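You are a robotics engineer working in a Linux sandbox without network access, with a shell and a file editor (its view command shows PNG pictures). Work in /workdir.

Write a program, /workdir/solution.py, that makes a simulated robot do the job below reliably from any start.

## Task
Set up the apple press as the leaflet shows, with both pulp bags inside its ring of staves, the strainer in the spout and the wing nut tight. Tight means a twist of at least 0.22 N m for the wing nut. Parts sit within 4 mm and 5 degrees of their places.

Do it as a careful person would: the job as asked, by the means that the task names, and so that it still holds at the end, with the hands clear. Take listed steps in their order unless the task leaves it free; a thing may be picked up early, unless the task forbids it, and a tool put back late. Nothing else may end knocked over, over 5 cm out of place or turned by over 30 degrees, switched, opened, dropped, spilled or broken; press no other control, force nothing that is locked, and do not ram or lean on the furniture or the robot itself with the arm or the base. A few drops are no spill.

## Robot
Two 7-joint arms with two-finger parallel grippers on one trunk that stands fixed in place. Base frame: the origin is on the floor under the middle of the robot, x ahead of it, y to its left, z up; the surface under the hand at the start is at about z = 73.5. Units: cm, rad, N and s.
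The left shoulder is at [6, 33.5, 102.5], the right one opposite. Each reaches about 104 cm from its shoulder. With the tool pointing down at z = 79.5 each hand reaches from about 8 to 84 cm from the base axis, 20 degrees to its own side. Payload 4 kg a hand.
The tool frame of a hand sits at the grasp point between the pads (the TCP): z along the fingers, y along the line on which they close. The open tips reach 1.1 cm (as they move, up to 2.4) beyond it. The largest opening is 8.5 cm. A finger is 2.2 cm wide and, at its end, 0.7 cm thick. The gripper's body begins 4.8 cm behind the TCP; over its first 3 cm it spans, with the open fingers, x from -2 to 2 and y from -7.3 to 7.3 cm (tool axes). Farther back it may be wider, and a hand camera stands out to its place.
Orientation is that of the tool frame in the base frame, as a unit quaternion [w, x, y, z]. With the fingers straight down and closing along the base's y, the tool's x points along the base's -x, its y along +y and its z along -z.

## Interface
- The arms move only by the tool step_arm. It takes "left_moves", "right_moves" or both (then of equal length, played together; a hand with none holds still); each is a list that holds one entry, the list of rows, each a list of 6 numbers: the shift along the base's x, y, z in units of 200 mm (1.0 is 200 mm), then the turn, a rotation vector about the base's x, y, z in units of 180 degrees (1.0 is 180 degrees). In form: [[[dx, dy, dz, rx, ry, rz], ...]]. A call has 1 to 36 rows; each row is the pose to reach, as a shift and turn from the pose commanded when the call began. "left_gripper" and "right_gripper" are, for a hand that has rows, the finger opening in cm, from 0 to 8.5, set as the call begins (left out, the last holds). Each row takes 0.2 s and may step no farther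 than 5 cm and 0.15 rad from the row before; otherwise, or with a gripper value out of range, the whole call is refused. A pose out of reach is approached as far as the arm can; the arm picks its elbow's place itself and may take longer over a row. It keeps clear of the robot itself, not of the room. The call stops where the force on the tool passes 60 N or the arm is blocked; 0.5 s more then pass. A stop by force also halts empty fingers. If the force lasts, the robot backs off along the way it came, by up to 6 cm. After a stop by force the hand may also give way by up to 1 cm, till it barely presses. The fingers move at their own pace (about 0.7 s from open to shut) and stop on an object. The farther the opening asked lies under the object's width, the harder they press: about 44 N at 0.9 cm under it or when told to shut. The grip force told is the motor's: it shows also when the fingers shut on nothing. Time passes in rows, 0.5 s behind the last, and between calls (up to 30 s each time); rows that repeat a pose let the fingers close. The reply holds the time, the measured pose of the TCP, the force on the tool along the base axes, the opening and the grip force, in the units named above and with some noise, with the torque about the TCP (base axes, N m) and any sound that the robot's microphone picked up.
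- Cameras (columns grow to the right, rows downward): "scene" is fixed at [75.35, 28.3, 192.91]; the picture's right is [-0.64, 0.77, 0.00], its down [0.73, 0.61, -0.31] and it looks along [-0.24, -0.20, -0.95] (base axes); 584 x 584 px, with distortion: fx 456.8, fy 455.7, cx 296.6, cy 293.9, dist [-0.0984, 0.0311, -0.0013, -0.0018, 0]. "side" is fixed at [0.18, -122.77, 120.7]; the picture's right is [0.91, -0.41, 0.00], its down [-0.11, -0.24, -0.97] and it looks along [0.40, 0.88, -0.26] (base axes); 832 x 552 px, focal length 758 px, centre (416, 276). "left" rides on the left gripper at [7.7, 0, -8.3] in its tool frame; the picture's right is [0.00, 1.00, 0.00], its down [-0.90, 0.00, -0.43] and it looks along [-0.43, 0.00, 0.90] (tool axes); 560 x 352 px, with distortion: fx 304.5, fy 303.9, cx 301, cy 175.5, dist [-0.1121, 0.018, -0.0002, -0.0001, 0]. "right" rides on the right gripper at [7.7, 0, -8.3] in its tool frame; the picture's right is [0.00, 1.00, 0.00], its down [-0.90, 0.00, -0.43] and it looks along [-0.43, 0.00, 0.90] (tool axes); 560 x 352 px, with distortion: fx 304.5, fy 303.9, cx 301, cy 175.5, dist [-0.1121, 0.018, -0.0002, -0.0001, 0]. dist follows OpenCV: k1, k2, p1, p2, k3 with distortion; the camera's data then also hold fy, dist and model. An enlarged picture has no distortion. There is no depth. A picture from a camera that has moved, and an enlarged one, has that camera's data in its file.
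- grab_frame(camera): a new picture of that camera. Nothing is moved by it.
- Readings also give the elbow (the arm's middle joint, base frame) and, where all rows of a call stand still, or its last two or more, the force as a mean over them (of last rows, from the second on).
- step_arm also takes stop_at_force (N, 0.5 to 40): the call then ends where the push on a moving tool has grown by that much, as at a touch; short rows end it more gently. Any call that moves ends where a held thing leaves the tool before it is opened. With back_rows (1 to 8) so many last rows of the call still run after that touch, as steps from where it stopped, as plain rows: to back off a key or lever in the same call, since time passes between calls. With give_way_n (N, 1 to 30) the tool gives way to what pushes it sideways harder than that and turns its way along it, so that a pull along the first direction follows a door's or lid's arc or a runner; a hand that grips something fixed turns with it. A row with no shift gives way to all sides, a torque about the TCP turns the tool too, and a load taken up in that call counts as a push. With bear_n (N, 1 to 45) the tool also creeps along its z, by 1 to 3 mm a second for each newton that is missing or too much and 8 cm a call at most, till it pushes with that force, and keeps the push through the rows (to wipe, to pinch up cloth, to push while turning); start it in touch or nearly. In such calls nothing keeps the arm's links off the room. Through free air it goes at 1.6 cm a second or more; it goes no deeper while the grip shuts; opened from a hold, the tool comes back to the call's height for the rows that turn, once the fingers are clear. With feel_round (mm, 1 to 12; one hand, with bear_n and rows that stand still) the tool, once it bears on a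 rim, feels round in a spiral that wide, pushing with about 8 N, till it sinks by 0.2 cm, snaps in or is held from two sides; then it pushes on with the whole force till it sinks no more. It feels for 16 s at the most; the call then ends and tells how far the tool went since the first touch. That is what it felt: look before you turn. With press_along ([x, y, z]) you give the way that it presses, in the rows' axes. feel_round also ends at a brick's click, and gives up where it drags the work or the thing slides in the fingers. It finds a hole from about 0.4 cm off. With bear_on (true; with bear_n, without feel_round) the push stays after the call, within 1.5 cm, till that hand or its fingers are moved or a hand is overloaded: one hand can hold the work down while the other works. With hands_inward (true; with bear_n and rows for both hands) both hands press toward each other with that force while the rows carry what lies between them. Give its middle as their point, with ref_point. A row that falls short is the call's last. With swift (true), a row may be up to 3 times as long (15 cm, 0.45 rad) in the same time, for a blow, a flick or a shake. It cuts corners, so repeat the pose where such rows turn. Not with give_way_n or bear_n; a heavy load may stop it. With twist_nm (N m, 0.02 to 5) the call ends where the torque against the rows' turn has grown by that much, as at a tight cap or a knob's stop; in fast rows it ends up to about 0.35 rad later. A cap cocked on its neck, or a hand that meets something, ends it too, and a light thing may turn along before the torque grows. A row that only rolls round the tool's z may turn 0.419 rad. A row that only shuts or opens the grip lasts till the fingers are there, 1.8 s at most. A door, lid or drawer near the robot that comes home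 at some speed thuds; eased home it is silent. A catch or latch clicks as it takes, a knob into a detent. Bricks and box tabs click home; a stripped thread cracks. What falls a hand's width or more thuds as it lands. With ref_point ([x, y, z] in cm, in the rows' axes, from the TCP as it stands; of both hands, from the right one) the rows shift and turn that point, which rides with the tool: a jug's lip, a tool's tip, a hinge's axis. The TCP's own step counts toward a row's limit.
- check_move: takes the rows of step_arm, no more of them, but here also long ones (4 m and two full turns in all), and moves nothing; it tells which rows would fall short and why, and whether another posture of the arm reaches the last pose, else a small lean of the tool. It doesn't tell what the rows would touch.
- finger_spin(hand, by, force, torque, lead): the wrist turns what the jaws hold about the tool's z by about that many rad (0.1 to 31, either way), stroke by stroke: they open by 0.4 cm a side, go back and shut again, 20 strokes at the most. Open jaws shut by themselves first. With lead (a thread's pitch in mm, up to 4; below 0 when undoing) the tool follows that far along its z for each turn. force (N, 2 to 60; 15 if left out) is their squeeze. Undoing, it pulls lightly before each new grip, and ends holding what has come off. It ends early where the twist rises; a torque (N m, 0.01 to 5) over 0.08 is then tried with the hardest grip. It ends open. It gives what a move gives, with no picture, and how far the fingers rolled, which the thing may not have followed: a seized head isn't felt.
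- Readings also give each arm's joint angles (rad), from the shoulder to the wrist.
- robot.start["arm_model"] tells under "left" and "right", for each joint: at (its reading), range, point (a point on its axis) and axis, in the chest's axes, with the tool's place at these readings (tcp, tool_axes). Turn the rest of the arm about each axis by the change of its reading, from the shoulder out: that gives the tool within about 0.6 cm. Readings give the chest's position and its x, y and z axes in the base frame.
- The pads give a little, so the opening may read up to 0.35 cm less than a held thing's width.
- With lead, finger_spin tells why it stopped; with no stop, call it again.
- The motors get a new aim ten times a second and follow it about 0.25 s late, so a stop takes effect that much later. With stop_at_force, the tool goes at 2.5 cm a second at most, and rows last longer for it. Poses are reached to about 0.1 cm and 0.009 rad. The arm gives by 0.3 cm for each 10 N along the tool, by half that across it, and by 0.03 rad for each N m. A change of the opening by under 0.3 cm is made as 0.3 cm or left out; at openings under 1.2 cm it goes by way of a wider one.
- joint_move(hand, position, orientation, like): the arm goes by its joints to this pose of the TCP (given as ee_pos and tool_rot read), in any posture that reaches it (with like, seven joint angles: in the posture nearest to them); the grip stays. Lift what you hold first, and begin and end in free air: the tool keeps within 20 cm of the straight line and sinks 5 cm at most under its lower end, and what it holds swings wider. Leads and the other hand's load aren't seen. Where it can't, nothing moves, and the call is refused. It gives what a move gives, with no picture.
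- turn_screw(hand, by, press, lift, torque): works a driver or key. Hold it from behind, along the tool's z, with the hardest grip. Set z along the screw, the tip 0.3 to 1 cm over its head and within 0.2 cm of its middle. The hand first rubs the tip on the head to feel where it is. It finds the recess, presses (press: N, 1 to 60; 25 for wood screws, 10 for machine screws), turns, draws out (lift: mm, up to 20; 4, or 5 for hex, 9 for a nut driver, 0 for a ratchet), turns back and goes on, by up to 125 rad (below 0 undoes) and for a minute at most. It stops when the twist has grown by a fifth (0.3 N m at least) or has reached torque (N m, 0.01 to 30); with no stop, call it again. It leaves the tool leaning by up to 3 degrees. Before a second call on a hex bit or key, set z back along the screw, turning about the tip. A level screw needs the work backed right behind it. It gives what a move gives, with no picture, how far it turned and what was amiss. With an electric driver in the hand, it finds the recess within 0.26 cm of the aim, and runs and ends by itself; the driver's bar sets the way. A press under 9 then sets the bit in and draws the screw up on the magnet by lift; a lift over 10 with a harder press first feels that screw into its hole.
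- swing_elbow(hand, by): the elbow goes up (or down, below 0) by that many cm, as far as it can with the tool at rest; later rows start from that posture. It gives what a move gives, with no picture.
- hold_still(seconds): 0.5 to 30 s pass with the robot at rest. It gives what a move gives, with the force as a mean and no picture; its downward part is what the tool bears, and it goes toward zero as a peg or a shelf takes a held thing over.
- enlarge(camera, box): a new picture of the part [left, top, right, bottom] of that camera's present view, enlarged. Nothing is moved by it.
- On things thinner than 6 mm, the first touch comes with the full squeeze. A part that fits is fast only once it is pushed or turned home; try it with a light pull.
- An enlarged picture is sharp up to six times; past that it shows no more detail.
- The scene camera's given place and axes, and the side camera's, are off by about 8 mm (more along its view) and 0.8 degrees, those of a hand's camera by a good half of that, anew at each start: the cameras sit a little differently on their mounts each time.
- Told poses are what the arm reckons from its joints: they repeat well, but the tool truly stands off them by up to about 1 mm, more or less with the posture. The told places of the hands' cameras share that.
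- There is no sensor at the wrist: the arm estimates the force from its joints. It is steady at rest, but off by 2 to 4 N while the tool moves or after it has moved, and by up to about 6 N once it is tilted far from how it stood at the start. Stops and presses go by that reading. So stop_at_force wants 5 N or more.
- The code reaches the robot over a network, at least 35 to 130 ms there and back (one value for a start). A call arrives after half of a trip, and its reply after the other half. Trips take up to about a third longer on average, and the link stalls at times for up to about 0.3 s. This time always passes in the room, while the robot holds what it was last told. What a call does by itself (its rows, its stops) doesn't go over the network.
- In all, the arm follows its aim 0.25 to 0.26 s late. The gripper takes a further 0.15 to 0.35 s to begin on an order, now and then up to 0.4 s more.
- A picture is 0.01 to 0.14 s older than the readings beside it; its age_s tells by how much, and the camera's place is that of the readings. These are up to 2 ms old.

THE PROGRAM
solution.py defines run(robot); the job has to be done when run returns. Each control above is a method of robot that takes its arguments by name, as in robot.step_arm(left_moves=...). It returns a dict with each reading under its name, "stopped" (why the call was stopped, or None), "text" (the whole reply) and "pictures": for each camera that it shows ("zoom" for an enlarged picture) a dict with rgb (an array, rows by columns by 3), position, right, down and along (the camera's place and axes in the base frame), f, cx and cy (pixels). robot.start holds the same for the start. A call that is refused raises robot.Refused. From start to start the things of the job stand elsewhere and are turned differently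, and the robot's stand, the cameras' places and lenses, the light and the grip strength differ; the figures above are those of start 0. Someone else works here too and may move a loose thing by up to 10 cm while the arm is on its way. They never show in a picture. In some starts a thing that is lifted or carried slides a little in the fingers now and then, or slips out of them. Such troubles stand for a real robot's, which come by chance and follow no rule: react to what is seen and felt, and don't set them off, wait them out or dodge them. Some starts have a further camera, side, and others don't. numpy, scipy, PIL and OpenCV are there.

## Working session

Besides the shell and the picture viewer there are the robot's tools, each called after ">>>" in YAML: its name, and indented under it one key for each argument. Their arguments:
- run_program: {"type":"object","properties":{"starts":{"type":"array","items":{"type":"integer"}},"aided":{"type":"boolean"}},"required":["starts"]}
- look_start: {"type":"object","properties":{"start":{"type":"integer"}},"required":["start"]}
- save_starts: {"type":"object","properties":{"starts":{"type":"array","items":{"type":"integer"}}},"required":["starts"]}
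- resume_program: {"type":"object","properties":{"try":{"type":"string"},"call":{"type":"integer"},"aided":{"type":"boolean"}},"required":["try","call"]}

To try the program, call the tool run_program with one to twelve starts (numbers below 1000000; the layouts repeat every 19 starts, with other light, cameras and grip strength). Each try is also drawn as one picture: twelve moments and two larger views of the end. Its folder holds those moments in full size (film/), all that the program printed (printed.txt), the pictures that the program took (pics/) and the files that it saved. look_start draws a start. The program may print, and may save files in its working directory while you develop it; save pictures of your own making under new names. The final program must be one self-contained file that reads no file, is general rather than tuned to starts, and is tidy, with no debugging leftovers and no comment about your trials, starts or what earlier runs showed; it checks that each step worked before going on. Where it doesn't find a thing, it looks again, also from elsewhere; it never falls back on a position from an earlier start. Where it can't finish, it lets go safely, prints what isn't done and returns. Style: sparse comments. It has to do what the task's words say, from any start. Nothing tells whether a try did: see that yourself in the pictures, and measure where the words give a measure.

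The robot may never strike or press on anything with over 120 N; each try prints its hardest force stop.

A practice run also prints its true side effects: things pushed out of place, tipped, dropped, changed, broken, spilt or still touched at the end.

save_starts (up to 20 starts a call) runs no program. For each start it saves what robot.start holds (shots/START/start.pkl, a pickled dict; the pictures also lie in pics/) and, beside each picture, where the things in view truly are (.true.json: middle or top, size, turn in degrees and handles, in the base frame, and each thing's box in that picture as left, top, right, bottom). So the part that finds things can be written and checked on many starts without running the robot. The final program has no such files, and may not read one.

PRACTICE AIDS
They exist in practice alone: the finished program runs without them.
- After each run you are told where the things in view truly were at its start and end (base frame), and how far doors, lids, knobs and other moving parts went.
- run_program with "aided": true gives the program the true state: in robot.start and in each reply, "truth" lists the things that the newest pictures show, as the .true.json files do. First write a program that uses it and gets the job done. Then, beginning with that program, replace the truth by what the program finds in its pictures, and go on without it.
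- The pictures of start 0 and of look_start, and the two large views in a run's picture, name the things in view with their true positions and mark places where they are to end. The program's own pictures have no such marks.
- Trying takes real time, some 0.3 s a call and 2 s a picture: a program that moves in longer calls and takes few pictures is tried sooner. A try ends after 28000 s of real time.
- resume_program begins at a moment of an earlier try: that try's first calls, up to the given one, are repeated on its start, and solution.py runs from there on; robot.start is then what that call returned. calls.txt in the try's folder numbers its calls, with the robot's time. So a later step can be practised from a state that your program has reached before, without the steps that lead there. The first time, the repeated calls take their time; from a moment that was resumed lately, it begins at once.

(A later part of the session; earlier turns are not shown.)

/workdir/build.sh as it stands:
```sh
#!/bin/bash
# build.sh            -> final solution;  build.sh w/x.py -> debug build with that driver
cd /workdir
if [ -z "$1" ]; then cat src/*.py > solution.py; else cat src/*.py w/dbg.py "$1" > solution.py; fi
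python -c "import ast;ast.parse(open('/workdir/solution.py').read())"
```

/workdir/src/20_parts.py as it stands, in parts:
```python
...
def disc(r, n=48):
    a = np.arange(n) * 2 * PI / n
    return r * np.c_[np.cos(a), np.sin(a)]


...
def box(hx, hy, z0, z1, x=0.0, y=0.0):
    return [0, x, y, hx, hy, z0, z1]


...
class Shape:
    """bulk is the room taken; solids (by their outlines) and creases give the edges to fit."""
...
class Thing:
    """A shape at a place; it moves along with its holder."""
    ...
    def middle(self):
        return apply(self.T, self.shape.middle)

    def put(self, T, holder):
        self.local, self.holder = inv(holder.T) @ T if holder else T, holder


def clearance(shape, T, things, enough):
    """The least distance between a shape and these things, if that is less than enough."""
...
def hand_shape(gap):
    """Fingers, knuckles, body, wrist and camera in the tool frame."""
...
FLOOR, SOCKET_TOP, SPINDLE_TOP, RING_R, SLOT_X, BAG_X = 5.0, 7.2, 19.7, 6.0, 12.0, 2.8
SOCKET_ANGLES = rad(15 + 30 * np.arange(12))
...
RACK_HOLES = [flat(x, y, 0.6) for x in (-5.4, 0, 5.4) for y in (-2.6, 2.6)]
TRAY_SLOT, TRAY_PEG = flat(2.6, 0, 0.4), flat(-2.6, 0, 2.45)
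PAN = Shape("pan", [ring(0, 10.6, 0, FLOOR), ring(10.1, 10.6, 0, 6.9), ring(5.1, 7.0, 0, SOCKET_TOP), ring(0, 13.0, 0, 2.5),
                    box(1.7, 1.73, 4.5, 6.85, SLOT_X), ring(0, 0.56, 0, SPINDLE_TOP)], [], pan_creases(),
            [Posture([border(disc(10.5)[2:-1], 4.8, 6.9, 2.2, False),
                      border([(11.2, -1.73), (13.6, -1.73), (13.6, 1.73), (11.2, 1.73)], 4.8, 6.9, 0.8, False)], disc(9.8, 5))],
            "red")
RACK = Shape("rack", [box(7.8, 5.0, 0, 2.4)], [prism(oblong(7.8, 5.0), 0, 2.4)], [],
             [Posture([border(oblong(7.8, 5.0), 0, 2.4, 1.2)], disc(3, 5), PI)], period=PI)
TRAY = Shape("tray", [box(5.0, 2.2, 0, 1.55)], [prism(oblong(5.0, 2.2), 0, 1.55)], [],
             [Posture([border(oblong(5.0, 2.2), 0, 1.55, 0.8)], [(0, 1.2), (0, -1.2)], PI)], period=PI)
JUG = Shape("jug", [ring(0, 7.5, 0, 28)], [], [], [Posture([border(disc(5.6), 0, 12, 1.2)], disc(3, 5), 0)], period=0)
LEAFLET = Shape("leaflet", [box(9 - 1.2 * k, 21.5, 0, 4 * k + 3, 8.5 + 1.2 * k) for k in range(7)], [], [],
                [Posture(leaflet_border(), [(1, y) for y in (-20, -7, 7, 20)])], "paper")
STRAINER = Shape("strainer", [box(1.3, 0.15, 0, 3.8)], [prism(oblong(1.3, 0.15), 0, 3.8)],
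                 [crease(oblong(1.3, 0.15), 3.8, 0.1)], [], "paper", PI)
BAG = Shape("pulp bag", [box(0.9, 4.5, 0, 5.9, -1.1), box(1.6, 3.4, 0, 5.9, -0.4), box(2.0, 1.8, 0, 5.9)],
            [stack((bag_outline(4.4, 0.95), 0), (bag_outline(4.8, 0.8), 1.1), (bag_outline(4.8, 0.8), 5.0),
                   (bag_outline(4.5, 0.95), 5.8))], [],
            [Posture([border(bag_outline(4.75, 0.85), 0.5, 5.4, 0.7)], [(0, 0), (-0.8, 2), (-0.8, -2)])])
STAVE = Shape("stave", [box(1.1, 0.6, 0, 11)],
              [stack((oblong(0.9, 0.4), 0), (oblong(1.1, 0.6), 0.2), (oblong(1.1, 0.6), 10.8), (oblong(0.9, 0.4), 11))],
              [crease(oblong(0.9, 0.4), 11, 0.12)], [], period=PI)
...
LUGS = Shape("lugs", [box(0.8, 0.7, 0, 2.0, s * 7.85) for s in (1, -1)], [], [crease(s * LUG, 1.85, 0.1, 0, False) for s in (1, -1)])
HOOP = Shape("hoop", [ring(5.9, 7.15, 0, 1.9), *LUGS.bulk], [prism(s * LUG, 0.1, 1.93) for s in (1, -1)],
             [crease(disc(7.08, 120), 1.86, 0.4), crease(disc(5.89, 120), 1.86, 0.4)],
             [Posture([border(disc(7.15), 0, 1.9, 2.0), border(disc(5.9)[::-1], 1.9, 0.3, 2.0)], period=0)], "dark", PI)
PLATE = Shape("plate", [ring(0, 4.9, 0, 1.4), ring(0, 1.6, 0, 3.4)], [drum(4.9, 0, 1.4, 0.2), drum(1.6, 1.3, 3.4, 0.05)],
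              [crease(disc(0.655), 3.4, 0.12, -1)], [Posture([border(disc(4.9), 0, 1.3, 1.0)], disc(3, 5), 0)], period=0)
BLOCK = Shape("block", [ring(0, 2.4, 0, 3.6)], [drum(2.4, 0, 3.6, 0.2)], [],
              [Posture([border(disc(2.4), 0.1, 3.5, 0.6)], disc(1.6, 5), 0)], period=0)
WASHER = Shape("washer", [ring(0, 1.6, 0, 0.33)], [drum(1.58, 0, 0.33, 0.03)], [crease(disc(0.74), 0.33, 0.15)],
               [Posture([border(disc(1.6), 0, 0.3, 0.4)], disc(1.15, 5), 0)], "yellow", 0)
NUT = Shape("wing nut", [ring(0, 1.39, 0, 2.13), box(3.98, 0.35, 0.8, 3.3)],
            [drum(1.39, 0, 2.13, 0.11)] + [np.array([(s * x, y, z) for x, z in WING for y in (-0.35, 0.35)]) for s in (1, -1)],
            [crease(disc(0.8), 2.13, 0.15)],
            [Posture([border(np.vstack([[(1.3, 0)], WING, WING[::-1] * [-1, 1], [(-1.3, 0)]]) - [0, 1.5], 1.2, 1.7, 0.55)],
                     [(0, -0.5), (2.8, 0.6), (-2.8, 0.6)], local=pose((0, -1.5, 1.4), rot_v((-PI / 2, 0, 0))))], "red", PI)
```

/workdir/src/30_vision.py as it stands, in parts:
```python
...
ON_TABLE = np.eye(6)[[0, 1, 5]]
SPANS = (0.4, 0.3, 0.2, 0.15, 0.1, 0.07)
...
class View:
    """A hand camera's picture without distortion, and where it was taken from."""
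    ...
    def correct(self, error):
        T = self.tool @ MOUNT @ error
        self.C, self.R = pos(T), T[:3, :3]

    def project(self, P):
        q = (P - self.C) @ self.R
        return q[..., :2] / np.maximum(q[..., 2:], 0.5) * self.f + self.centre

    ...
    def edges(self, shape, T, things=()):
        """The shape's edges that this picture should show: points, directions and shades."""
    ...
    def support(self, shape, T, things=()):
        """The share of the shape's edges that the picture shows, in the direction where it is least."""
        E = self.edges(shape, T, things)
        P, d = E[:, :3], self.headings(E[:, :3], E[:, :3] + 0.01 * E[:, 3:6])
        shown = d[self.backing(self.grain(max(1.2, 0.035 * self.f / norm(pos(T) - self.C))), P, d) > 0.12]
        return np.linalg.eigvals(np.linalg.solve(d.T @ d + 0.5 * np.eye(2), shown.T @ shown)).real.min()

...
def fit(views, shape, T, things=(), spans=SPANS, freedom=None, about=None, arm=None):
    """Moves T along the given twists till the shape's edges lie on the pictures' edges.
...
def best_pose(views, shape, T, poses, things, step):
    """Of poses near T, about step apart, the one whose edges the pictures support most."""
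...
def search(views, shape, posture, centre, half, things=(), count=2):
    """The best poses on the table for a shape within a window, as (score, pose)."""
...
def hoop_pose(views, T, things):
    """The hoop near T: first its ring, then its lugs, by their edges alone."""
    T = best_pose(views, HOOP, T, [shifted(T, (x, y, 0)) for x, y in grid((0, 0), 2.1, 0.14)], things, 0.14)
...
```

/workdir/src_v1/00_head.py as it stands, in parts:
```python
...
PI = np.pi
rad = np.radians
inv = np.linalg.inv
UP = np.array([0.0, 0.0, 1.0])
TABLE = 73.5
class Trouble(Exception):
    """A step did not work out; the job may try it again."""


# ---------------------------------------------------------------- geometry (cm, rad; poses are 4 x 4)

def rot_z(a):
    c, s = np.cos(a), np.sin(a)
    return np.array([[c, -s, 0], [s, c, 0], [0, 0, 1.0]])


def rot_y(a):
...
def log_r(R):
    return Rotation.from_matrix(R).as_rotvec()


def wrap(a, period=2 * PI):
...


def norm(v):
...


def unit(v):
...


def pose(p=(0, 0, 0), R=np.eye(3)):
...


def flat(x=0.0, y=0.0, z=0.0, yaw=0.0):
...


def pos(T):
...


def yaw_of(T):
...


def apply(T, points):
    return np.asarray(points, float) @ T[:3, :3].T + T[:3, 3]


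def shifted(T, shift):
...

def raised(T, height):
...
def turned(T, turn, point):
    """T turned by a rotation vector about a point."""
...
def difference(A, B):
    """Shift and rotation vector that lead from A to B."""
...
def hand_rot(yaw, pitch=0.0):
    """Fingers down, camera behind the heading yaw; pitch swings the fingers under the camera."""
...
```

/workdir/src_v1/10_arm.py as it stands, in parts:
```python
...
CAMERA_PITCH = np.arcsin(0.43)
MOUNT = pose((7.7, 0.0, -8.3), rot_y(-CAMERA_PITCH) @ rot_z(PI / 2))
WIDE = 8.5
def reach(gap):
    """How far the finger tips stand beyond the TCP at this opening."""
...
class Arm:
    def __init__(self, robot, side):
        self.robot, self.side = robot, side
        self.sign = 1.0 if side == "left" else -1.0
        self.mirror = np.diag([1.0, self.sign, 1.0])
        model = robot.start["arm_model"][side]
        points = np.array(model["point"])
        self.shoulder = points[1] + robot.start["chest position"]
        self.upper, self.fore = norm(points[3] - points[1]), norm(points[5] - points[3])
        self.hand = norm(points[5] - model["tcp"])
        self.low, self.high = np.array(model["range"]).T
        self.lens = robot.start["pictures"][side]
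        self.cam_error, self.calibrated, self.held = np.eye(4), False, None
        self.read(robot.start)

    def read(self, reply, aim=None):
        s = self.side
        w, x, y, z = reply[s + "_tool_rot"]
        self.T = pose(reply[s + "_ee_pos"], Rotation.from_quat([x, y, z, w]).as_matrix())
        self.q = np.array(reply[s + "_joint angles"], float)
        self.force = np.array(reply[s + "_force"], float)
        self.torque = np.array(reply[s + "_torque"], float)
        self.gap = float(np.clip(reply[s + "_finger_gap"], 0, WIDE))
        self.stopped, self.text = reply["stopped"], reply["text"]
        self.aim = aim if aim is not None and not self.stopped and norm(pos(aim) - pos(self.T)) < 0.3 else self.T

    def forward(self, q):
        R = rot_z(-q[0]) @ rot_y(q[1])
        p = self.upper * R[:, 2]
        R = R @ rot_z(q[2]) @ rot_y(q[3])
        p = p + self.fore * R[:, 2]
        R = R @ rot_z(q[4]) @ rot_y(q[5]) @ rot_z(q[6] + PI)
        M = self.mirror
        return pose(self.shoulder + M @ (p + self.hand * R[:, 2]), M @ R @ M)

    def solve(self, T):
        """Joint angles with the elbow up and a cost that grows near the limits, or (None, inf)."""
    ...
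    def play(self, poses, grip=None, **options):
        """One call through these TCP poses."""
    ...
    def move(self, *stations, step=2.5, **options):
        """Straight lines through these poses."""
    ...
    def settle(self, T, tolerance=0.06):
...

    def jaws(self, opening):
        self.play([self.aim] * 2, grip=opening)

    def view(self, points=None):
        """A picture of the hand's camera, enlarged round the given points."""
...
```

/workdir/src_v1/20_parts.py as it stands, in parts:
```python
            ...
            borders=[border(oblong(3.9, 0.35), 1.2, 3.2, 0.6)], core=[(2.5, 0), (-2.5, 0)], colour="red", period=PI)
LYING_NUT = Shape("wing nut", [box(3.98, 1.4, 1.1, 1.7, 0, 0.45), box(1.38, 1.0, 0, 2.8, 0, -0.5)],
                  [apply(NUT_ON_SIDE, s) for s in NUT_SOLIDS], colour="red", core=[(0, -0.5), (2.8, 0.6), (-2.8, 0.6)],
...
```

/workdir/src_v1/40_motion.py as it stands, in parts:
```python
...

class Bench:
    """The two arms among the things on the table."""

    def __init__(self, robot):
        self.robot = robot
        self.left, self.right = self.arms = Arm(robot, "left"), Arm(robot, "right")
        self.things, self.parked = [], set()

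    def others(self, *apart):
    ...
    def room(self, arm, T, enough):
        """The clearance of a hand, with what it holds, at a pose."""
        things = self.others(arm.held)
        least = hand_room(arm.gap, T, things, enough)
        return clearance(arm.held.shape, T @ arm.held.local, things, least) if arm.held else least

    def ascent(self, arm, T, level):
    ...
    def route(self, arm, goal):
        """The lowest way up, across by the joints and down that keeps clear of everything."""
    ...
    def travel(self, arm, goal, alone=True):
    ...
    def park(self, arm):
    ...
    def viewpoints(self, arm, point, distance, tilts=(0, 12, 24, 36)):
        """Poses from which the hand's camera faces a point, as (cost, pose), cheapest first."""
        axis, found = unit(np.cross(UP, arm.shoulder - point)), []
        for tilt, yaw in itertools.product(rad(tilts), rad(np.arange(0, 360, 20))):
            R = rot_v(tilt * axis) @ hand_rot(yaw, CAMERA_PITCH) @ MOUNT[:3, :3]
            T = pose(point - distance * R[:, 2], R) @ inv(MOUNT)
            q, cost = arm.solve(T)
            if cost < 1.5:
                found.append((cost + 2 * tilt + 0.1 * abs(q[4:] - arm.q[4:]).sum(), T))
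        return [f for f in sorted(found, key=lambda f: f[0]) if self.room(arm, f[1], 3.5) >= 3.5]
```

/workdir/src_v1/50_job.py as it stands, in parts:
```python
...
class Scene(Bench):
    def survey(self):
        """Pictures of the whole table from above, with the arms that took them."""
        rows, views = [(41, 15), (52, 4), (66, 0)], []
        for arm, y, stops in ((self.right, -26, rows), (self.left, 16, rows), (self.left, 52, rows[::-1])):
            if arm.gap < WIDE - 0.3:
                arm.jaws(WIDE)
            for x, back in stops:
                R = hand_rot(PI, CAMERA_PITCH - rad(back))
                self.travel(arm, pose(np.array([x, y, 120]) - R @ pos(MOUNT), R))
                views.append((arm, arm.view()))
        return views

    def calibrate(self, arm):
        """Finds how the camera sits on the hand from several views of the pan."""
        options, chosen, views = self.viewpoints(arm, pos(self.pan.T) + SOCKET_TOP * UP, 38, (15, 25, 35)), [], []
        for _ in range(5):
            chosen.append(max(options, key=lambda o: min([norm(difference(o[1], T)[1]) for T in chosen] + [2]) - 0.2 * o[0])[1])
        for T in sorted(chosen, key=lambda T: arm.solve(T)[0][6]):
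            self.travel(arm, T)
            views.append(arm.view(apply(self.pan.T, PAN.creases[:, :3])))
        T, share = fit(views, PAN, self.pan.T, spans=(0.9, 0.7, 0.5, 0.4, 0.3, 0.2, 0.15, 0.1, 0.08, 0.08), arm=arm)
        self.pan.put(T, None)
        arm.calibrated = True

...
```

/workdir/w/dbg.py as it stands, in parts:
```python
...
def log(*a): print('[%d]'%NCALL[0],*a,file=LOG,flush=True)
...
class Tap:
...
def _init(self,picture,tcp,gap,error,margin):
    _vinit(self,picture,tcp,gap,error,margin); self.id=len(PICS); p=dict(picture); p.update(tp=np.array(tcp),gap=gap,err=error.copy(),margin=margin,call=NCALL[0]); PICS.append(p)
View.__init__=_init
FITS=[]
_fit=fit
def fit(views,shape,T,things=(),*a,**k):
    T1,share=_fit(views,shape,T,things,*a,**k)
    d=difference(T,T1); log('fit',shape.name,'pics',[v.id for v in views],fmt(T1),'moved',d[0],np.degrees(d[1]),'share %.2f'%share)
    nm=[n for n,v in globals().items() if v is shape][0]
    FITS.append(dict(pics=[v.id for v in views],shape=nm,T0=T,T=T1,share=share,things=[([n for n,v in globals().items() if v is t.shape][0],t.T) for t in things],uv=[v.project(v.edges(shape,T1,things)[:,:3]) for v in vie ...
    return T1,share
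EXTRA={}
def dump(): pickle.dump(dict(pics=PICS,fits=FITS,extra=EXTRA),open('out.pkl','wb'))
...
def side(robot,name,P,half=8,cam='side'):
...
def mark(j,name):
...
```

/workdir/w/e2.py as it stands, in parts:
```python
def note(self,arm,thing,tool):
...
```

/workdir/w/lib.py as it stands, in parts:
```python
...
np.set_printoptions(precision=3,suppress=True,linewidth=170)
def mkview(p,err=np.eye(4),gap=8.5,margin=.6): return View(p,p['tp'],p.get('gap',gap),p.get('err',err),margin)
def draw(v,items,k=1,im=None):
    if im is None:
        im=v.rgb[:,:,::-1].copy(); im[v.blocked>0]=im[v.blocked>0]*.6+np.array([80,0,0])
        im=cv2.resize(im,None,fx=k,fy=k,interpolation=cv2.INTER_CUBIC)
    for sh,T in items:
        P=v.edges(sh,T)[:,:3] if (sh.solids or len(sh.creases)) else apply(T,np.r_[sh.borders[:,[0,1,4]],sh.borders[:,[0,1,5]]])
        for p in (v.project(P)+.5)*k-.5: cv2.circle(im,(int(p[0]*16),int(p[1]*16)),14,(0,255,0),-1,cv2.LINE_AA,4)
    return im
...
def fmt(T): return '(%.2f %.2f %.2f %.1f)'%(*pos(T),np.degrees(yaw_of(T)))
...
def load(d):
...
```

```bash
cd /workdir && python - <<'E'
p='src/00_head.py'; s=open(p).read()
s=s.replace('''    """A step did not work out; the job may try it again."""
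''','''    """A step did not work out; the job may try it again."""


class Astray(Trouble):
    """A thing is not where it was taken to be."""

    def __init__(self, thing, how):
        super().__init__("the %s %s" % (thing.shape.name, how))
        self.thing = thing
''')
s=s.replace('''def apply(T, points):''','''def tilt_of(T):
    return np.arccos(min(abs(T[2, 2]), 1))


def apply(T, points):''')
s=s.rstrip('\n')+'\n\n'
open(p,'w').write(s)

p='src/10_arm.py'; s=open(p).read()
s=s.replace("self.cam_error, self.calibrated, self.held = np.eye(4), False, None","self.cam_error, self.calibrated = np.eye(4), False\n        self.held, self.held_gap = None, 0.0")
s=s.replace('''< 0.3 else self.T

''','''< 0.3 else self.T
        if self.held and self.gap < self.held_gap - min(0.8, 0.6 * self.held_gap):
            raise Astray(self.let_go(), "slipped out of the fingers")

    def let_go(self, holder=None):
        thing, self.held = self.held, None
        thing.put(thing.T, holder)
        return thing

''')
s=s.replace('''    def jaws(self, opening):
        self.play([self.aim] * 2, grip=opening)
''','''    def jaws(self, opening):
        if abs(opening - self.gap) > 0.2:
            self.play([self.aim] * 2, grip=opening)
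''')
s=s.rstrip('\n')+'\n\n'
open(p,'w').write(s)
for p in ('src/20_parts.py','src/30_vision.py','src/40_motion.py'):
    s=open(p).read().rstrip('\n')+'\n\n'; open(p,'w').write(s)

p='src/40_motion.py'; s=open(p).read()
s=s.replace('''        things = self.others(arm.held)
        least = hand_room(arm.gap, T, things, enough)
        return clearance(arm.held.shape, T @ arm.held.local, things, least) if arm.held else least
''','''        things = self.others(arm.held) + [Thing(CLUTTER, flat(z=TABLE))]
        least = clearance(hand_shape(round(arm.gap, 1)), T, things, enough)
        return clearance(arm.held.shape, T @ arm.held.local, things, least) if arm.held else least
''').replace('''class Bench:''','''CLUTTER = Shape("whatever may have been moved", [box(90, 120, 0, 3.0, 60)])
CLUTTER.cloud = CLUTTER.cloud[:0]


class Bench:''')
s=s.replace('''        return [f for f in sorted(found, key=lambda f: f[0]) if self.room(arm, f[1], 3.5) >= 3.5]''','''        return (f for f in sorted(found, key=lambda f: f[0]) if self.room(arm, f[1], 3.5) >= 3.5)

    def overlook(self, point, distance=34):
        """Brings a camera above a point and returns its arm."""
        options = [(cost + 0.3 * (arm in self.parked), T, arm) for arm in self.arms
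                   for cost, T in itertools.islice(self.viewpoints(arm, point, distance), 1)]
        if not options:
            raise Trouble("no camera gets a view of the place")
        _, T, arm = min(options, key=lambda o: o[0])
        self.travel(arm, T)
        arm.jaws(WIDE)
        return arm''')
open(p,'w').write(s)
E
cat > src/45_grasps.py <<'E'

# ---------------------------------------------------------------- grasps

Grasp = collections.namedtuple("Grasp", "tool width before after cost")
Plan = collections.namedtuple("Plan", "cost arm thing grasp start goal")
HOVER = 5.0


def grasps(point, yaw, pad, width, before, after, pitches, cost=0.0):
    """Tool poses in a part's frame with the point pad behind the tips; before and after are openings."""
    rotations = [hand_rot(yaw, pitch) for pitch in rad(pitches)]
    return [Grasp(pose(point - R[:, 2] * (reach(width) - pad), R), width, before, after, cost) for R in rotations]


LEANS = (0, -10, 10, -20, 20, -30, 30, -40, 40, 50)
GRASPS = {
    STRAINER: grasps((0, 0, 3.2), 0, 0.6, 0.3, 1.8, 1.5, LEANS) + grasps((0, 0, 3.2), PI / 2, 0.6, 2.6, 3.8, 3.3, LEANS, 3),
    STAVE: grasps((0, 0, 10.2), 0, 0.85, 1.2, 2.6, 1.9, LEANS) + grasps((0, 0, 10.2), PI / 2, 0.85, 2.2, 3.4, 2.9, LEANS, 1.5),
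    BAG: [g for side in (1, -1) for way in (1, -1) for off in (1.9, 2.3) for g in
          grasps((0, side * off, 5.0), way * PI / 2, 0.85, 3.9, 5.6, 4.25, side * way * np.array([12, 20, 28, 36]), off - 1.9)],
    HOOP: [g for yaw, cost in ((PI, 0), (0, 2)) for x in (8.35, 8.6) for g in
           grasps((x, 0, 1.0), yaw, 0.6, 1.4, 3.0, 2.4, LEANS, cost + 2 * (x - 8.35))],
    PLATE: grasps((0, 0, 2.7), 0, 0.7, 3.2, 4.6, 3.9, LEANS),
    BLOCK: grasps((0, 0, 2.5), 0, 1.0, 4.8, 6.4, 5.6, LEANS),
    WASHER: grasps((0, 0, 0.16), 0, 0.3, 3.2, 4.4, 4.0, LEANS[:7]),
    NUT: grasps((0, 0, 2.1), PI / 2, 0.7, 8.0, WIDE, WIDE, (60, 70, 50, 80, 90, 30, 10, 0))
    + grasps((0, 0, 2.1), PI / 2, 0.7, 8.0, WIDE, WIDE, (-60, -70, -50, -80, -90, -30, -10), 1.0),
}


def hand_room(grasp, gap, T, things, enough):
    """The clearance of the hand that takes or leaves a part at T with this opening."""
    hand, tool = hand_shape(gap), T @ grasp.tool @ flat(z=reach(grasp.width) - reach(gap))
    return clearance(hand, tool, things, min(enough, apply(tool, hand.cloud)[:, 2].min() - TABLE))


def shaft(shape, T, things):
    """How far a part has to rise from this pose to be clear of the other things."""
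    return next((h + 1 for h in range(26, 2, -1) if clearance(shape, raised(T, h), things, 1.2) < 1.2), 3)


def plan_move(arms, thing, goals, things):
    """The cheapest way to take a part and set it at one of the goal poses, or None; arms maps arms to costs."""
    shape = thing.shape
    starts = [thing.T @ turn for turn in shape.turns()]
    shafts = functools.lru_cache(None)(lambda i: shaft(shape, goals[i], things))

    def effort(arm, tool):
        return arm.solve(tool)[1] + tilt_of(tool) * (tilt_of(tool) + 0.3)

    def best_end(arm, grasp, poses, gap, rise, bound):
        best = bound, None
        costs = [effort(arm, T @ grasp.tool) for T in poses]
        for i in np.argsort(costs):
            if costs[i] >= best[0]:
                break
            cost = max(costs[i], effort(arm, raised(poses[i] @ grasp.tool, rise(i))))
            room = hand_room(grasp, gap, poses[i], things, 0.8) if cost < best[0] else 0
            if room > 0.08 and cost + 4 * (0.8 - room) ** 2 < best[0]:
                best = cost + 4 * (0.8 - room) ** 2, poses[i]
        return best

    best = Plan(14.0, *[None] * 5)
    for grasp, arm in itertools.product(GRASPS[shape], arms):
        cost = grasp.cost + arms[arm]
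        if cost < best.cost and clearance(hand_shape(grasp.before), grasp.tool, [Thing(shape, np.eye(4))], 1) > 0.04:
            taking, start = best_end(arm, grasp, starts, grasp.before, lambda i: HOVER, best.cost - cost)
            if start is not None:
                setting, goal = best_end(arm, grasp, goals, grasp.after, shafts, best.cost - cost - taking)
                if goal is not None:
                    best = Plan(cost + taking + setting, arm, thing, grasp, start, goal)
    return best if best.arm else None

E
rm src/50_job.py
cat > src/50_scene.py <<'E'

# ---------------------------------------------------------------- finding the parts

TABLE_WINDOW = (52, 12), (32, 66)
BACK_WINDOW = (85, 15), (25, 60)
CONTENTS = {RACK: [(STAVE, hole) for hole in RACK_HOLES], TRAY: [(STRAINER, TRAY_SLOT), (WASHER, TRAY_PEG)]}
SURE = 0.45


class Scene(Bench):
    def add(self, shape, local, holder=None):
        thing = Thing(shape, local, holder)
        self.things.append(thing)
        for content, place in CONTENTS.get(shape, ()):
            self.add(content, place, thing)
        return thing

    def every(self, shape):
        return [t for t in self.things if t.shape is shape]

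    def inside(self, holder):
        return [t for t in self.things if t.holder is holder]

    def survey(self, shift=0):
        """Pictures of the whole table from above, with the arms that took them."""
        rows, views = [(41, 15), (52, 4), (66, 0)], []
        for arm, y, stops in ((self.right, -26, rows), (self.left, 16, rows), (self.left, 52, rows[::-1])):
            arm.jaws(WIDE)
            for x, back in stops:
                R = hand_rot(PI + rad(2 * shift), CAMERA_PITCH - rad(back))
                self.travel(arm, pose(np.array([x - abs(shift) / 2, y + shift, 120]) - R @ pos(MOUNT), R))
                views.append((arm, arm.view()))
        return views

    def calibrate(self, arm):
        """Finds how the camera sits on the hand from several views of the pan."""
        options, chosen, views = list(self.viewpoints(arm, pos(self.pan.T) + SOCKET_TOP * UP, 38, (15, 25, 35))), [], []
        for _ in range(5):
            chosen.append(max(options, key=lambda o: min([norm(difference(o[1], T)[1]) for T in chosen] + [2]) - 0.2 * o[0])[1])
        for T in sorted(chosen, key=lambda T: arm.solve(T)[0][6]):
            self.travel(arm, T)
            views.append(arm.view(apply(self.pan.T, PAN.creases[:, :3])))
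        self.pan.put(fit(views, PAN, self.pan.T, spans=(0.9, 0.7, 0.5, 0.4, 0.3, 0.2, 0.15, 0.1, 0.08, 0.08), arm=arm), None)
        arm.calibrated = min(view.support(PAN, self.pan.T) for view in views) > SURE

    def take_stock(self):
        survey = self.survey()
        views = [view for _, view in survey]
        self.pan = self.add(PAN, search(views, PAN, PAN.postures[0], *TABLE_WINDOW)[0][1])
        for arm in self.arms:
            self.calibrate(arm)
        for arm, view in survey:
            view.correct(arm.cam_error)
        for shape in (LEAFLET, RACK, RACK, PLATE, TRAY, NUT, BAG, BAG, JUG, HOOP, BLOCK):
            found = search(views, shape, shape.postures[0], *(BACK_WINDOW if shape in (LEAFLET, JUG) else TABLE_WINDOW), self.things)
            if found and found[0][0] > 0.3:
                self.add(shape, found[0][1])
        for thing in sorted(self.inside(None), key=lambda t: -t.middle[1]):
            if thing.shape not in (PAN, LEAFLET, JUG) and not self.inspect(thing):
                self.locate(thing)

    def confirm(self, thing, view, spans=SPANS):
        """Fits a thing to a picture; keeps the result if the picture bears it out."""
        others = self.others(thing)
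        T = fit([view], thing.shape, thing.T, others, spans)
        sure = view.support(thing.shape, T, others) > SURE
        if sure:
            thing.put(T, thing.holder)
        return sure

    def inspect(self, thing):
        """A close look from above; of a rack or tray also which way round it stands."""
        arm = self.overlook(thing.middle)
        contents = self.inside(thing)
        points = np.vstack([apply(t.T, t.shape.cloud) for t in [thing] + contents])
        view = arm.view(np.vstack([points + [x, y, 0] for x, y in disc(1.5, 4)]))
        if thing.shape is HOOP:
            thing.put(hoop_pose([view], thing.T, self.others(thing)), thing.holder)
        if not self.confirm(thing, view, (0.7, 0.5) + SPANS):
            return False
        if thing.shape in CONTENTS:
            def backing(T):
                return sum(view.support(t.shape, fit([view], t.shape, T @ t.local)) for t in contents)
            thing.put(max((thing.T @ turn for turn in thing.shape.turns()), key=backing), None)
        return True

    def locate(self, thing):
        """Looks for a thing round its last place, then all over the table."""
        shape, last = thing.shape, thing.middle
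        others = self.others(thing, *self.inside(thing))
        for shift in (None, 7, -7):
            if shift is None:
                views, window = [self.overlook(last, 40).view()], (last, 14)
            else:
                views, window = [view for _, view in self.survey(shift)], TABLE_WINDOW
            found = [f for posture in shape.postures for f in search(views, shape, posture, *window, others)]
            for score, T in sorted(found, key=lambda f: -f[0])[:3]:
                if score > 0.3:
                    thing.put(T, None)
                    if self.inspect(thing):
                        return
        raise Trouble("the %s is not to be found" % shape.name)

E
cat > src/60_job.py <<'E'

# ---------------------------------------------------------------- the job

Step = collections.namedtuple("Step", "shape seats depth push")
STEPS = [Step(STRAINER, [flat(SLOT_X, 0, FLOOR, PI / 2)], 1.9, 13),
         Step(BAG, [flat(0, s * BAG_X, FLOOR, s * PI / 2) for s in (1, -1)], 2.2, 13),
         Step(STAVE, [flat(yaw=a) @ flat(RING_R, 0, FLOOR, PI / 2) for a in SOCKET_ANGLES], 2.2, 13),
         Step(HOOP, [flat(z=14.4, yaw=PI / 2)], 1.6, 13),
         Step(PLATE, [flat(z=11.0)], 8.7, 13),
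         Step(BLOCK, [flat(z=14.4)], 5.3, 13),
         Step(WASHER, [flat(z=18.0)], 1.7, 10),
         Step(NUT, [flat(z=19.38)], 0.5, 7)]
NUT_SEAT, KEY_GAP, TWIST = 18.33, 4.6, 0.45
NUDGES = [(0, 0), (0, 0), (0.25, 0), (-0.25, 0), (0, 0.2), (0, -0.2)]


class Job(Scene):
    def take(self, plan):
        arm, thing, grasp = plan.arm, plan.thing, plan.grasp
        thing.put(plan.start, thing.holder)
        arm.jaws(grasp.before)
        self.travel(arm, raised(thing.T @ grasp.tool, HOVER))
        if not self.confirm(thing, arm.view(apply(thing.T, thing.shape.cloud))):
            raise Astray(thing, "has been moved")
        tool = thing.T @ grasp.tool
        arm.move(raised(tool, HOVER - 1), tool, stop_at_force=9)
        if not arm.stopped:
            arm.settle(tool, 0.08)
            arm.jaws(max(0, grasp.width - 1.5))
        if abs(arm.gap - grasp.width) > min(0.35, 0.6 * grasp.width):
            arm.jaws(grasp.before)
            arm.move(raised(arm.aim, HOVER))
            raise Astray(thing, "was missed")
        centred = pos(inv(arm.T) @ tool) * [1, 0, 1]
        thing.holder, thing.local = arm, shifted(inv(grasp.tool), centred)
        arm.held, arm.held_gap = thing, arm.gap
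        arm.move(raised(arm.aim, HOVER), step=1.2)

    def check_hold(self, arm, view, least):
        """Takes note where the held part has slid by more than least between the pads."""
        thing, R, others = arm.held, arm.T[:3, :3], self.others(arm.held)
        pads = apply(arm.T, [0, 0, reach(arm.gap) - 0.8])
        poses = [shifted(turned(thing.T, a * R[:, 1], pads), R @ [x, 0, z]) for a in rad(np.arange(-20, 21, 1.0))
                 for x in np.arange(-0.6, 0.61, 0.15) for z in np.arange(-0.6, 1.6, 0.15)]
        T = best_pose([view], thing.shape, thing.T, poses, others, 0.15)
        freedom = np.array([np.r_[R[:, 0], 0, 0, 0], np.r_[R[:, 2], 0, 0, 0], np.r_[0, 0, 0, R[:, 1]]])
        slid, stayed = [fit([view], thing.shape, start, others, SPANS[2:], freedom, pads) for start in (T, thing.T)]
        self.judge_hold(arm, view, slid, stayed, least)

    def judge_hold(self, arm, view, slid, stayed, least):
        thing, others = arm.held, self.others(arm.held)
        before = view.support(thing.shape, thing.T, others)
        T = max((stayed, slid), key=lambda T: view.support(thing.shape, T, others) + 0.1 * (T is stayed))
        if view.support(thing.shape, T, others) > max(SURE, before + least):
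            thing.put(T, arm)

    def set_down(self, plan, depth, push, holder):
        """Lowers the held part into its place by feel, and lets go."""
        arm, thing, grasp, goal = plan.arm, plan.thing, plan.grasp, plan.goal
        above = shaft(thing.shape, goal, self.others(thing))
        self.travel(arm, raised(goal, above) @ inv(thing.local))
        for attempt, nudge in enumerate(NUDGES):
            site = apply(goal, thing.shape.cloud * [1.5, 1.5, 0]) + depth * UP
            view = arm.view(np.vstack([apply(thing.T, thing.shape.cloud), site]))
            self.check_hold(arm, view, 0.0 if attempt else 0.2)
            aside = pos(fit([view], PAN, self.pan.T, self.others(self.pan), SPANS[3:], ON_TABLE[:2])) - pos(self.pan.T)
            aside = aside * (norm(aside) < 0.25 and thing.shape in (STRAINER, BAG, STAVE))
            tool = shifted(goal @ inv(thing.local), aside + rot_z(yaw_of(arm.T)) @ [*nudge, 0])
            arm.move(raised(tool, above), raised(tool, depth + 0.6), stop_at_force=9)
            if not arm.stopped:
                arm.settle(raised(tool, depth + 0.6))
                arm.move(raised(tool, -0.7), stop_at_force=push)
            short = thing.T[2, 3] - goal[2, 3]
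            self.note(arm, thing, short, aside)
            if short < min(0.6, 0.45 * depth) or (attempt > 0 and short < depth - 0.9):
                break
            arm.move(raised(arm.aim, above - short), step=1.2)
        else:
            raise Trouble("the %s does not go into its place" % thing.shape.name)
        arm.let_go(holder).put(goal, holder)
        arm.jaws(grasp.after)
        arm.move(raised(arm.aim, HOVER), step=1.2)
        if not (self.confirm(thing, arm.view(apply(thing.T, thing.shape.cloud))) or self.inspect(thing)):
            raise Astray(thing, "did not stay in its place")

    def strain(self, point):
        return min(norm((point - arm.shoulder)[:2]) for arm in self.arms)

    def plan(self, shape, seat):
        """The best way to bring a loose part of this shape to a seat; each rack gives its farthest stave first."""
        turns = PLATE.turns() if shape is NUT else shape.turns()
        goals = [self.pan.T @ seat @ turn for turn in turns]
        arms = {arm: 0.3 * (arm in self.parked) for arm in self.arms}
        plans = {}
        for thing in sorted(self.every(shape), key=lambda t: -self.strain(t.middle)):
            source = thing.holder or thing
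            if source is not self.pan and not plans.get(source):
                plans[source] = plan_move(arms, thing, goals, self.others(thing))
        if not any(plans.values()):
            raise Trouble("no way to bring the %s to its place" % shape.name)
        return min(filter(None, plans.values()), key=lambda p: p.cost)

    def fill(self, step, seat):
        for _ in range(6):
            try:
                plan = self.plan(step.shape, seat)
                self.take(plan)
                self.set_down(plan, step.depth, step.push, self.pan)
                return
            except Astray as trouble:
                self.recover(trouble)
        raise Trouble("the %s kept getting away" % step.shape.name)

    def recover(self, trouble):
        thing = trouble.thing
        self.locate(thing.holder if thing.holder not in (None, self.pan) else thing)

    def key(self, arm, lean, yaw, height):
        """The hand over the spindle with its open finger tips at a height."""
        tips = pos(self.pan.T) + height * UP
        T = pose(tips + reach(KEY_GAP) * UP, hand_rot(yaw))
        return turned(T, lean * unit(np.cross(UP, arm.shoulder - tips)), tips + 0.7 * UP)

    def best_key(self):
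        """The arm, lean and middle heading at which the wrist turns most freely over the spindle."""
        options = []
        for arm, lean, yaw in itertools.product(self.arms, rad([0, 4, 8, 12]), rad(np.arange(0, 360, 10))):
            q, cost = arm.solve(self.key(arm, lean, yaw, SPINDLE_TOP + 4.5))
            if q is not None:
                options.append((cost + 6 * lean + abs(q[6]) + 0.3 * (arm in self.parked), arm, lean, yaw))
        return min(options, key=lambda o: o[0])[1:]

    def tighten(self):
        """Runs the wing nut down with a finger behind each wing, half a turn a stroke."""
        nut = self.every(NUT)[0]
        arm, lean, heading = self.best_key()
        end, height = heading - rad(95), SPINDLE_TOP - 0.32
        key = functools.partial(self.key, arm, lean)

        def roll(start, stop, level, step):
            return [key(yaw, level) for yaw in np.linspace(start, stop, int(abs(stop - start) / step) + 2)[1:]]

        def twist_at(yaw):
            arm.play([key(yaw, height + 1.4)] * 4)
            return -arm.torque @ arm.T[:3, 2]

        arm.jaws(KEY_GAP)
        self.travel(arm, key(heading, height + 4.4))
        for _ in range(24):
            height = self.watch_nut(nut, arm)
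            start = end + rad(50) + (yaw_of(nut.T) - rad(32) - end - rad(50)) % PI
            arm.move(key(heading, height + 4.4))
            arm.play(roll(heading, start, height + 4.4, 0.35))
            arm.move(key(start, height + 1.4), stop_at_force=8)
            heading = start
            if not arm.stopped:
                arm.play(roll(start, end, height + 1.4, 0.25) + [key(end, height + 1.4)], twist_nm=0.3)
                heading = end + wrap(log_r(arm.T[:3, :3] @ key(end, 0)[:3, :3].T)[2] - 2) + 2
                nut.put(flat(*pos(nut.T), min(heading + rad(55), start + rad(32))), self.pan)
            tight = False
            if arm.stopped and heading != start:
                arm.move(key(heading + rad(14), height + 1.4))
                free = np.mean([twist_at(heading + rad(a)) for a in (11, 9)])
                for heading in heading + rad(np.arange(6, -30, -1.5)):
                    tight = twist_at(heading) - free > TWIST
                    if tight:
                        break
                nut.put(flat(*pos(nut.T), heading + rad(57)), self.pan)
            heading += rad(12)
            for _ in range(2):
                arm.move(key(heading, height + 1.4), key(heading, height + 4.4))
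                if not arm.stopped:
                    break
            if tight:
                if self.watch_nut(nut, arm) > NUT_SEAT + 0.5:
                    raise Trouble("the wing nut binds before it is down")
                return
        raise Trouble("the wing nut does not get tight")

    def watch_nut(self, nut, arm):
        """The nut's height on the spindle from a picture; its turn is noted too."""
        view, others = arm.view(apply(nut.T, NUT.cloud * [1, 4, 1])), self.others(nut)
        T = flat(*pos(self.pan.T)[:2], nut.T[2, 3], yaw_of(nut.T))
        T = best_pose([view], NUT, T, [T @ flat(z=z, yaw=a) for a in rad(np.arange(-30, 31, 1.5)) for z in (-0.3, -0.1, 0.1)], others, 0.2)
        T = fit([view], NUT, T, others, freedom=np.eye(6)[[2, 5]])
        if view.support(NUT, fit([view], NUT, T, others), others) < SURE:
            raise Astray(nut, "has left the spindle")
        nut.put(T, self.pan)
        return float(np.clip(T[2, 3] - TABLE, NUT_SEAT, SPINDLE_TOP))

    def assemble(self):
        for step in STEPS:
            for seat in sorted(step.seats, key=lambda seat: -self.strain(pos(self.pan.T @ seat))):
                self.fill(step, seat)
        self.tighten()
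E
cd w && python - <<'E'
from lib import *
o=pickle.load(open('/workdir/runs/009_start0/out.pkl','rb')); o['V']=lambda i:mkview(o['pics'][i],margin=o['pics'][i]['margin']); T=flat(50.86,-37.77,TABLE,0)
for ids in ([69],range(9)):
    V=[o['V'](i) for i in ids]
    if len(ids)>1:
        for v in V: v.correct(o['pics'][69]['err'])
    r=search(V,HOOP,HOOP.postures[0],pos(T),13); t=time.time()
    H=hoop_pose(V,r[0][1],()); F=fit(V,HOOP,H); print([(round(s,2),fmt(x)) for s,x in r],fmt(H),fmt(F),V[0].support(HOOP,F),V[0].support(LUGS,F),V[0].support(LUGS,F@flat(yaw=.5)),time.time()-t)
E
```

```text
[(0.68, '(52.03 -38.23 73.50 0.0)'), (0.38, '(42.68 -28.88 73.50 0.0)')] (50.91 -37.67 73.50 152.6) (50.85 -37.74 73.50 153.4) 0.9615207145032889 0.4827585518457072 0.0 0.11810183525085449
[(0.73, '(52.12 -37.46 73.50 0.0)'), (0.34, '(40.76 -28.25 73.50 0.0)')] (50.86 -37.74 73.50 154.0) (50.87 -37.70 73.50 154.1) 0.7504874467864038 0.6206809256254681 0.0 0.41075897216796875
```

```bash
cd /workdir && python - <<'E'
p='src/60_job.py'; s=open(p).read()
s=s.replace("heading = end + wrap(log_r(arm.T[:3, :3] @ key(end, 0)[:3, :3].T)[2] - 2) + 2","heading = end + wrap(-difference(key(end, 0), arm.T)[1] @ arm.T[:3, 2] - 2) + 2")
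open(p,'w').write(s)
p='w/dbg.py'; s=open(p).read()
a=s.index('def fit(views'); b=s.index('EXTRA={}')
s=s[:a]+'''def nameof(sh): return [n for n,v in globals().items() if v is sh][0]
def fit(views,shape,T,things=(),*a,**k):
    T1=_fit(views,shape,T,things,*a,**k); sup=views[0].support(shape,T1,things)
    d=difference(T,T1); log('fit',shape.name,'pics',[v.id for v in views],fmt(T1),'moved',d[0],np.degrees(d[1]),'sup %.2f'%sup)
    FITS.append(dict(pics=[v.id for v in views],shape=nameof(shape),T0=T,T=T1,share=sup,things=[(nameof(t.shape),t.T) for t in things],uv=[v.project(v.edges(shape,T1,things)[:,:3]) for v in views]))
    return T1
_search=search
def search(views,shape,*a,**k):
    r=_search(views,shape,*a,**k); log('search',shape.name,[v.id for v in views][:2],[('%.2f'%s,fmt(T)) for s,T in r]); return r
'''+s[b:]
s=s.replace("p=dict(picture); p.update(","p=dict(picture); p['rgb']=cv2.imencode('.jpg',np.ascontiguousarray(p['rgb']),[1,97])[1]; p.update(")
s+='''
def note(self,arm,thing,short,aside):
    log('PLACED',thing.shape.name,'short %.2f'%short,'aside',aside)
Job.note=note
_judge=Job.judge_hold
def judge(self,arm,view,slid,stayed,least):
    t=arm.held; L=t.local.copy(); o=self.others(t); sup=[view.support(t.shape,T,o) for T in (t.T,stayed,slid)]
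    def rel(T): d=difference(L,inv(arm.T)@T); return '(x%.2f z%.2f p%.1f)'%(d[0][0],d[0][2],np.degrees(d[1][1]))
    _judge(self,arm,view,slid,stayed,least)
    log('HOLD',t.shape.name,'pic',view.id,np.array(sup),rel(stayed),rel(slid),'ADOPTED' if not np.allclose(L,t.local) else '')
Job.judge_hold=judge
_take=Job.take
def take(self,p):
    log('PLAN',p.thing.shape.name,p.arm.side,'%.1f'%p.cost,fmt(p.start@p.grasp.tool),fmt(p.goal@p.grasp.tool)); _take(self,p)
Job.take=take
'''
open(p,'w').write(s)
p='w/lib.py'; s=open(p).read()
s=s.replace("def mkview(p,err=np.eye(4),gap=8.5,margin=.6): return View(p,","def mkview(p,err=np.eye(4),gap=8.5,margin=.6): return View(p if p['rgb'].ndim==3 else dict(p,rgb=cv2.imdecode(p['rgb'],1)),")
s=s.replace("if (sh.solids or len(sh.creases)) else apply(T,np.r_[sh.borders[:,[0,1,4]],sh.borders[:,[0,1,5]]])","if (sh.solids or len(sh.creases)) else apply(T,sh.cloud)")
open(p,'w').write(s)
E
cat > w/e9.py <<'E'
import traceback
class Skip(Exception): pass
_recover=Job.recover
def recover(self,tr):
    t=tr.thing; log('ASTRAY',tr,fmt(t.T)); print('[%d]'%NCALL[0],tr); mark(self,'astray%d'%NCALL[0])
    if 'slipped' in str(tr) or 'stay' in str(tr):
        self.things.remove(t); P=np.r_[t.middle[:2],TABLE+3]
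        arm=self.overlook(P,42); arm.view(); vs=list(self.viewpoints(arm,P,38,(25,35)))
        for c,T in vs[:1]+vs[-1:]: self.travel(arm,T); arm.view()
        log('DROP PICS',len(PICS)-3)
        if t.shape is STAVE or t.shape is STRAINER or 'stay' in str(tr): raise Skip
        self.things.append(t)
    _recover(self,tr)
Job.recover=recover
def run(robot):
    j=Job(Tap(robot)); t0=_time.process_time()
    try:
        j.take_stock(); mark(j,'stock')
        for step in STEPS:
            for seat in sorted(step.seats,key=lambda seat:-j.strain(pos(j.pan.T@seat))):
                try: j.fill(step,seat)
                except Skip: pass
                mark(j,'%s%d'%(step.shape.name[:4],NCALL[0]))
        j.tighten(); log('TIGHT'); print('done')
        for a in j.arms: j.park(a)
        side(j.robot,'end',pos(j.pan.T)+11*UP,12)
    except Exception as e:
        log('FAILED',traceback.format_exc()); print('FAILED',repr(e)[:150])
    finally: log('cpu',_time.process_time()-t0); dump()
E
./build.sh w/e9.py; cd w; cat > p2.py <<'E'
from lib import *
import sys
# offline planner check on run 009 state
o=pickle.load(open('/workdir/runs/009_start0/out.pkl','rb')); n,st=o['extra']['marks']['stock']
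class R: start=pickle.load(open('/workdir/shots/0/start.pkl','rb'))
j=Job(R)
for nm,loc,h in st['things']:
    if h is None:
        if nm=='LYING_NUT': j.add(NUT,loc@NUT.postures[0].local)
        else: j.add(globals()[nm],loc)
j.pan=j.things[0]
for step in STEPS:
    for seat in sorted(step.seats,key=lambda seat:-j.strain(pos(j.pan.T@seat))):
        t=time.time(); p=j.plan(step.shape,seat); t1=time.time()
        a=p.arm; a.gap=p.grasp.width; p.thing.put(p.start,None); a.T=a.aim=raised(p.start@p.grasp.tool,5); a.q=a.solve(a.T)[0]; a.held=p.thing; p.thing.holder=a; p.thing.local=inv(p.grasp.tool)
        up,down,q=j.route(a,raised(p.goal,shaft(step.shape,p.goal,j.others(p.thing)))@p.grasp.tool)
        a.let_go(j.pan).put(p.goal,j.pan)
        print(step.shape.name,a.side,'%.1f'%p.cost,np.degrees([tilt_of(p.start@p.grasp.tool),tilt_of(p.goal@p.grasp.tool)]).round(),'level %.0f'%up[-1][2,3],'%.1fs %.1fs'%(t1-t,time.time()-t1))
print(j.best_key()[1:])
E
python p2.py
```

```text
strainer right 0.0 [0. 0.] level 90 0.1s 0.1s
pulp bag right 1.4 [20. 20.] level 106 0.2s 0.3s
pulp bag left 2.3 [12. 12.] level 106 0.1s 0.5s
stave left 0.4 [0. 0.] level 100 0.1s 0.2s
stave left 0.4 [10. 10.] level 106 0.1s 0.2s
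stave right 0.4 [10. 10.] level 106 0.1s 0.4s
stave left 0.4 [0. 0.] level 106 0.1s 0.2s
stave right 0.4 [0. 0.] level 106 0.1s 0.4s
stave left 0.4 [0. 0.] level 106 0.1s 0.2s
stave right 0.4 [0. 0.] level 106 0.1s 0.2s
stave left 0.4 [0. 0.] level 109 0.1s 0.4s
stave left 0.4 [0. 0.] level 106 0.1s 0.2s
stave left 0.4 [0. 0.] level 109 0.1s 0.4s
stave left 0.4 [0. 0.] level 106 0.1s 0.5s
stave left 0.4 [0. 0.] level 106 0.0s 0.2s
hoop right 0.7 [0. 0.] level 102 0.1s 0.4s
plate left 0.8 [0. 0.] level 104 0.6s 0.6s
block left 0.0 [0. 0.] level 103 0.0s 0.5sTraceback (most recent call last):
  File "/workdir/w/p2.py", line 14, in <module>
    t=time.time(); p=j.plan(step.shape,seat); t1=time.time()
                     ~~~~~~^^^^^^^^^^^^^^^^^
  File "/workdir/src/60_job.py", line 100, in plan
    raise Trouble("no way to bring the %s to its place" % shape.name)
lib.Trouble: no way to bring the washer to its place
```

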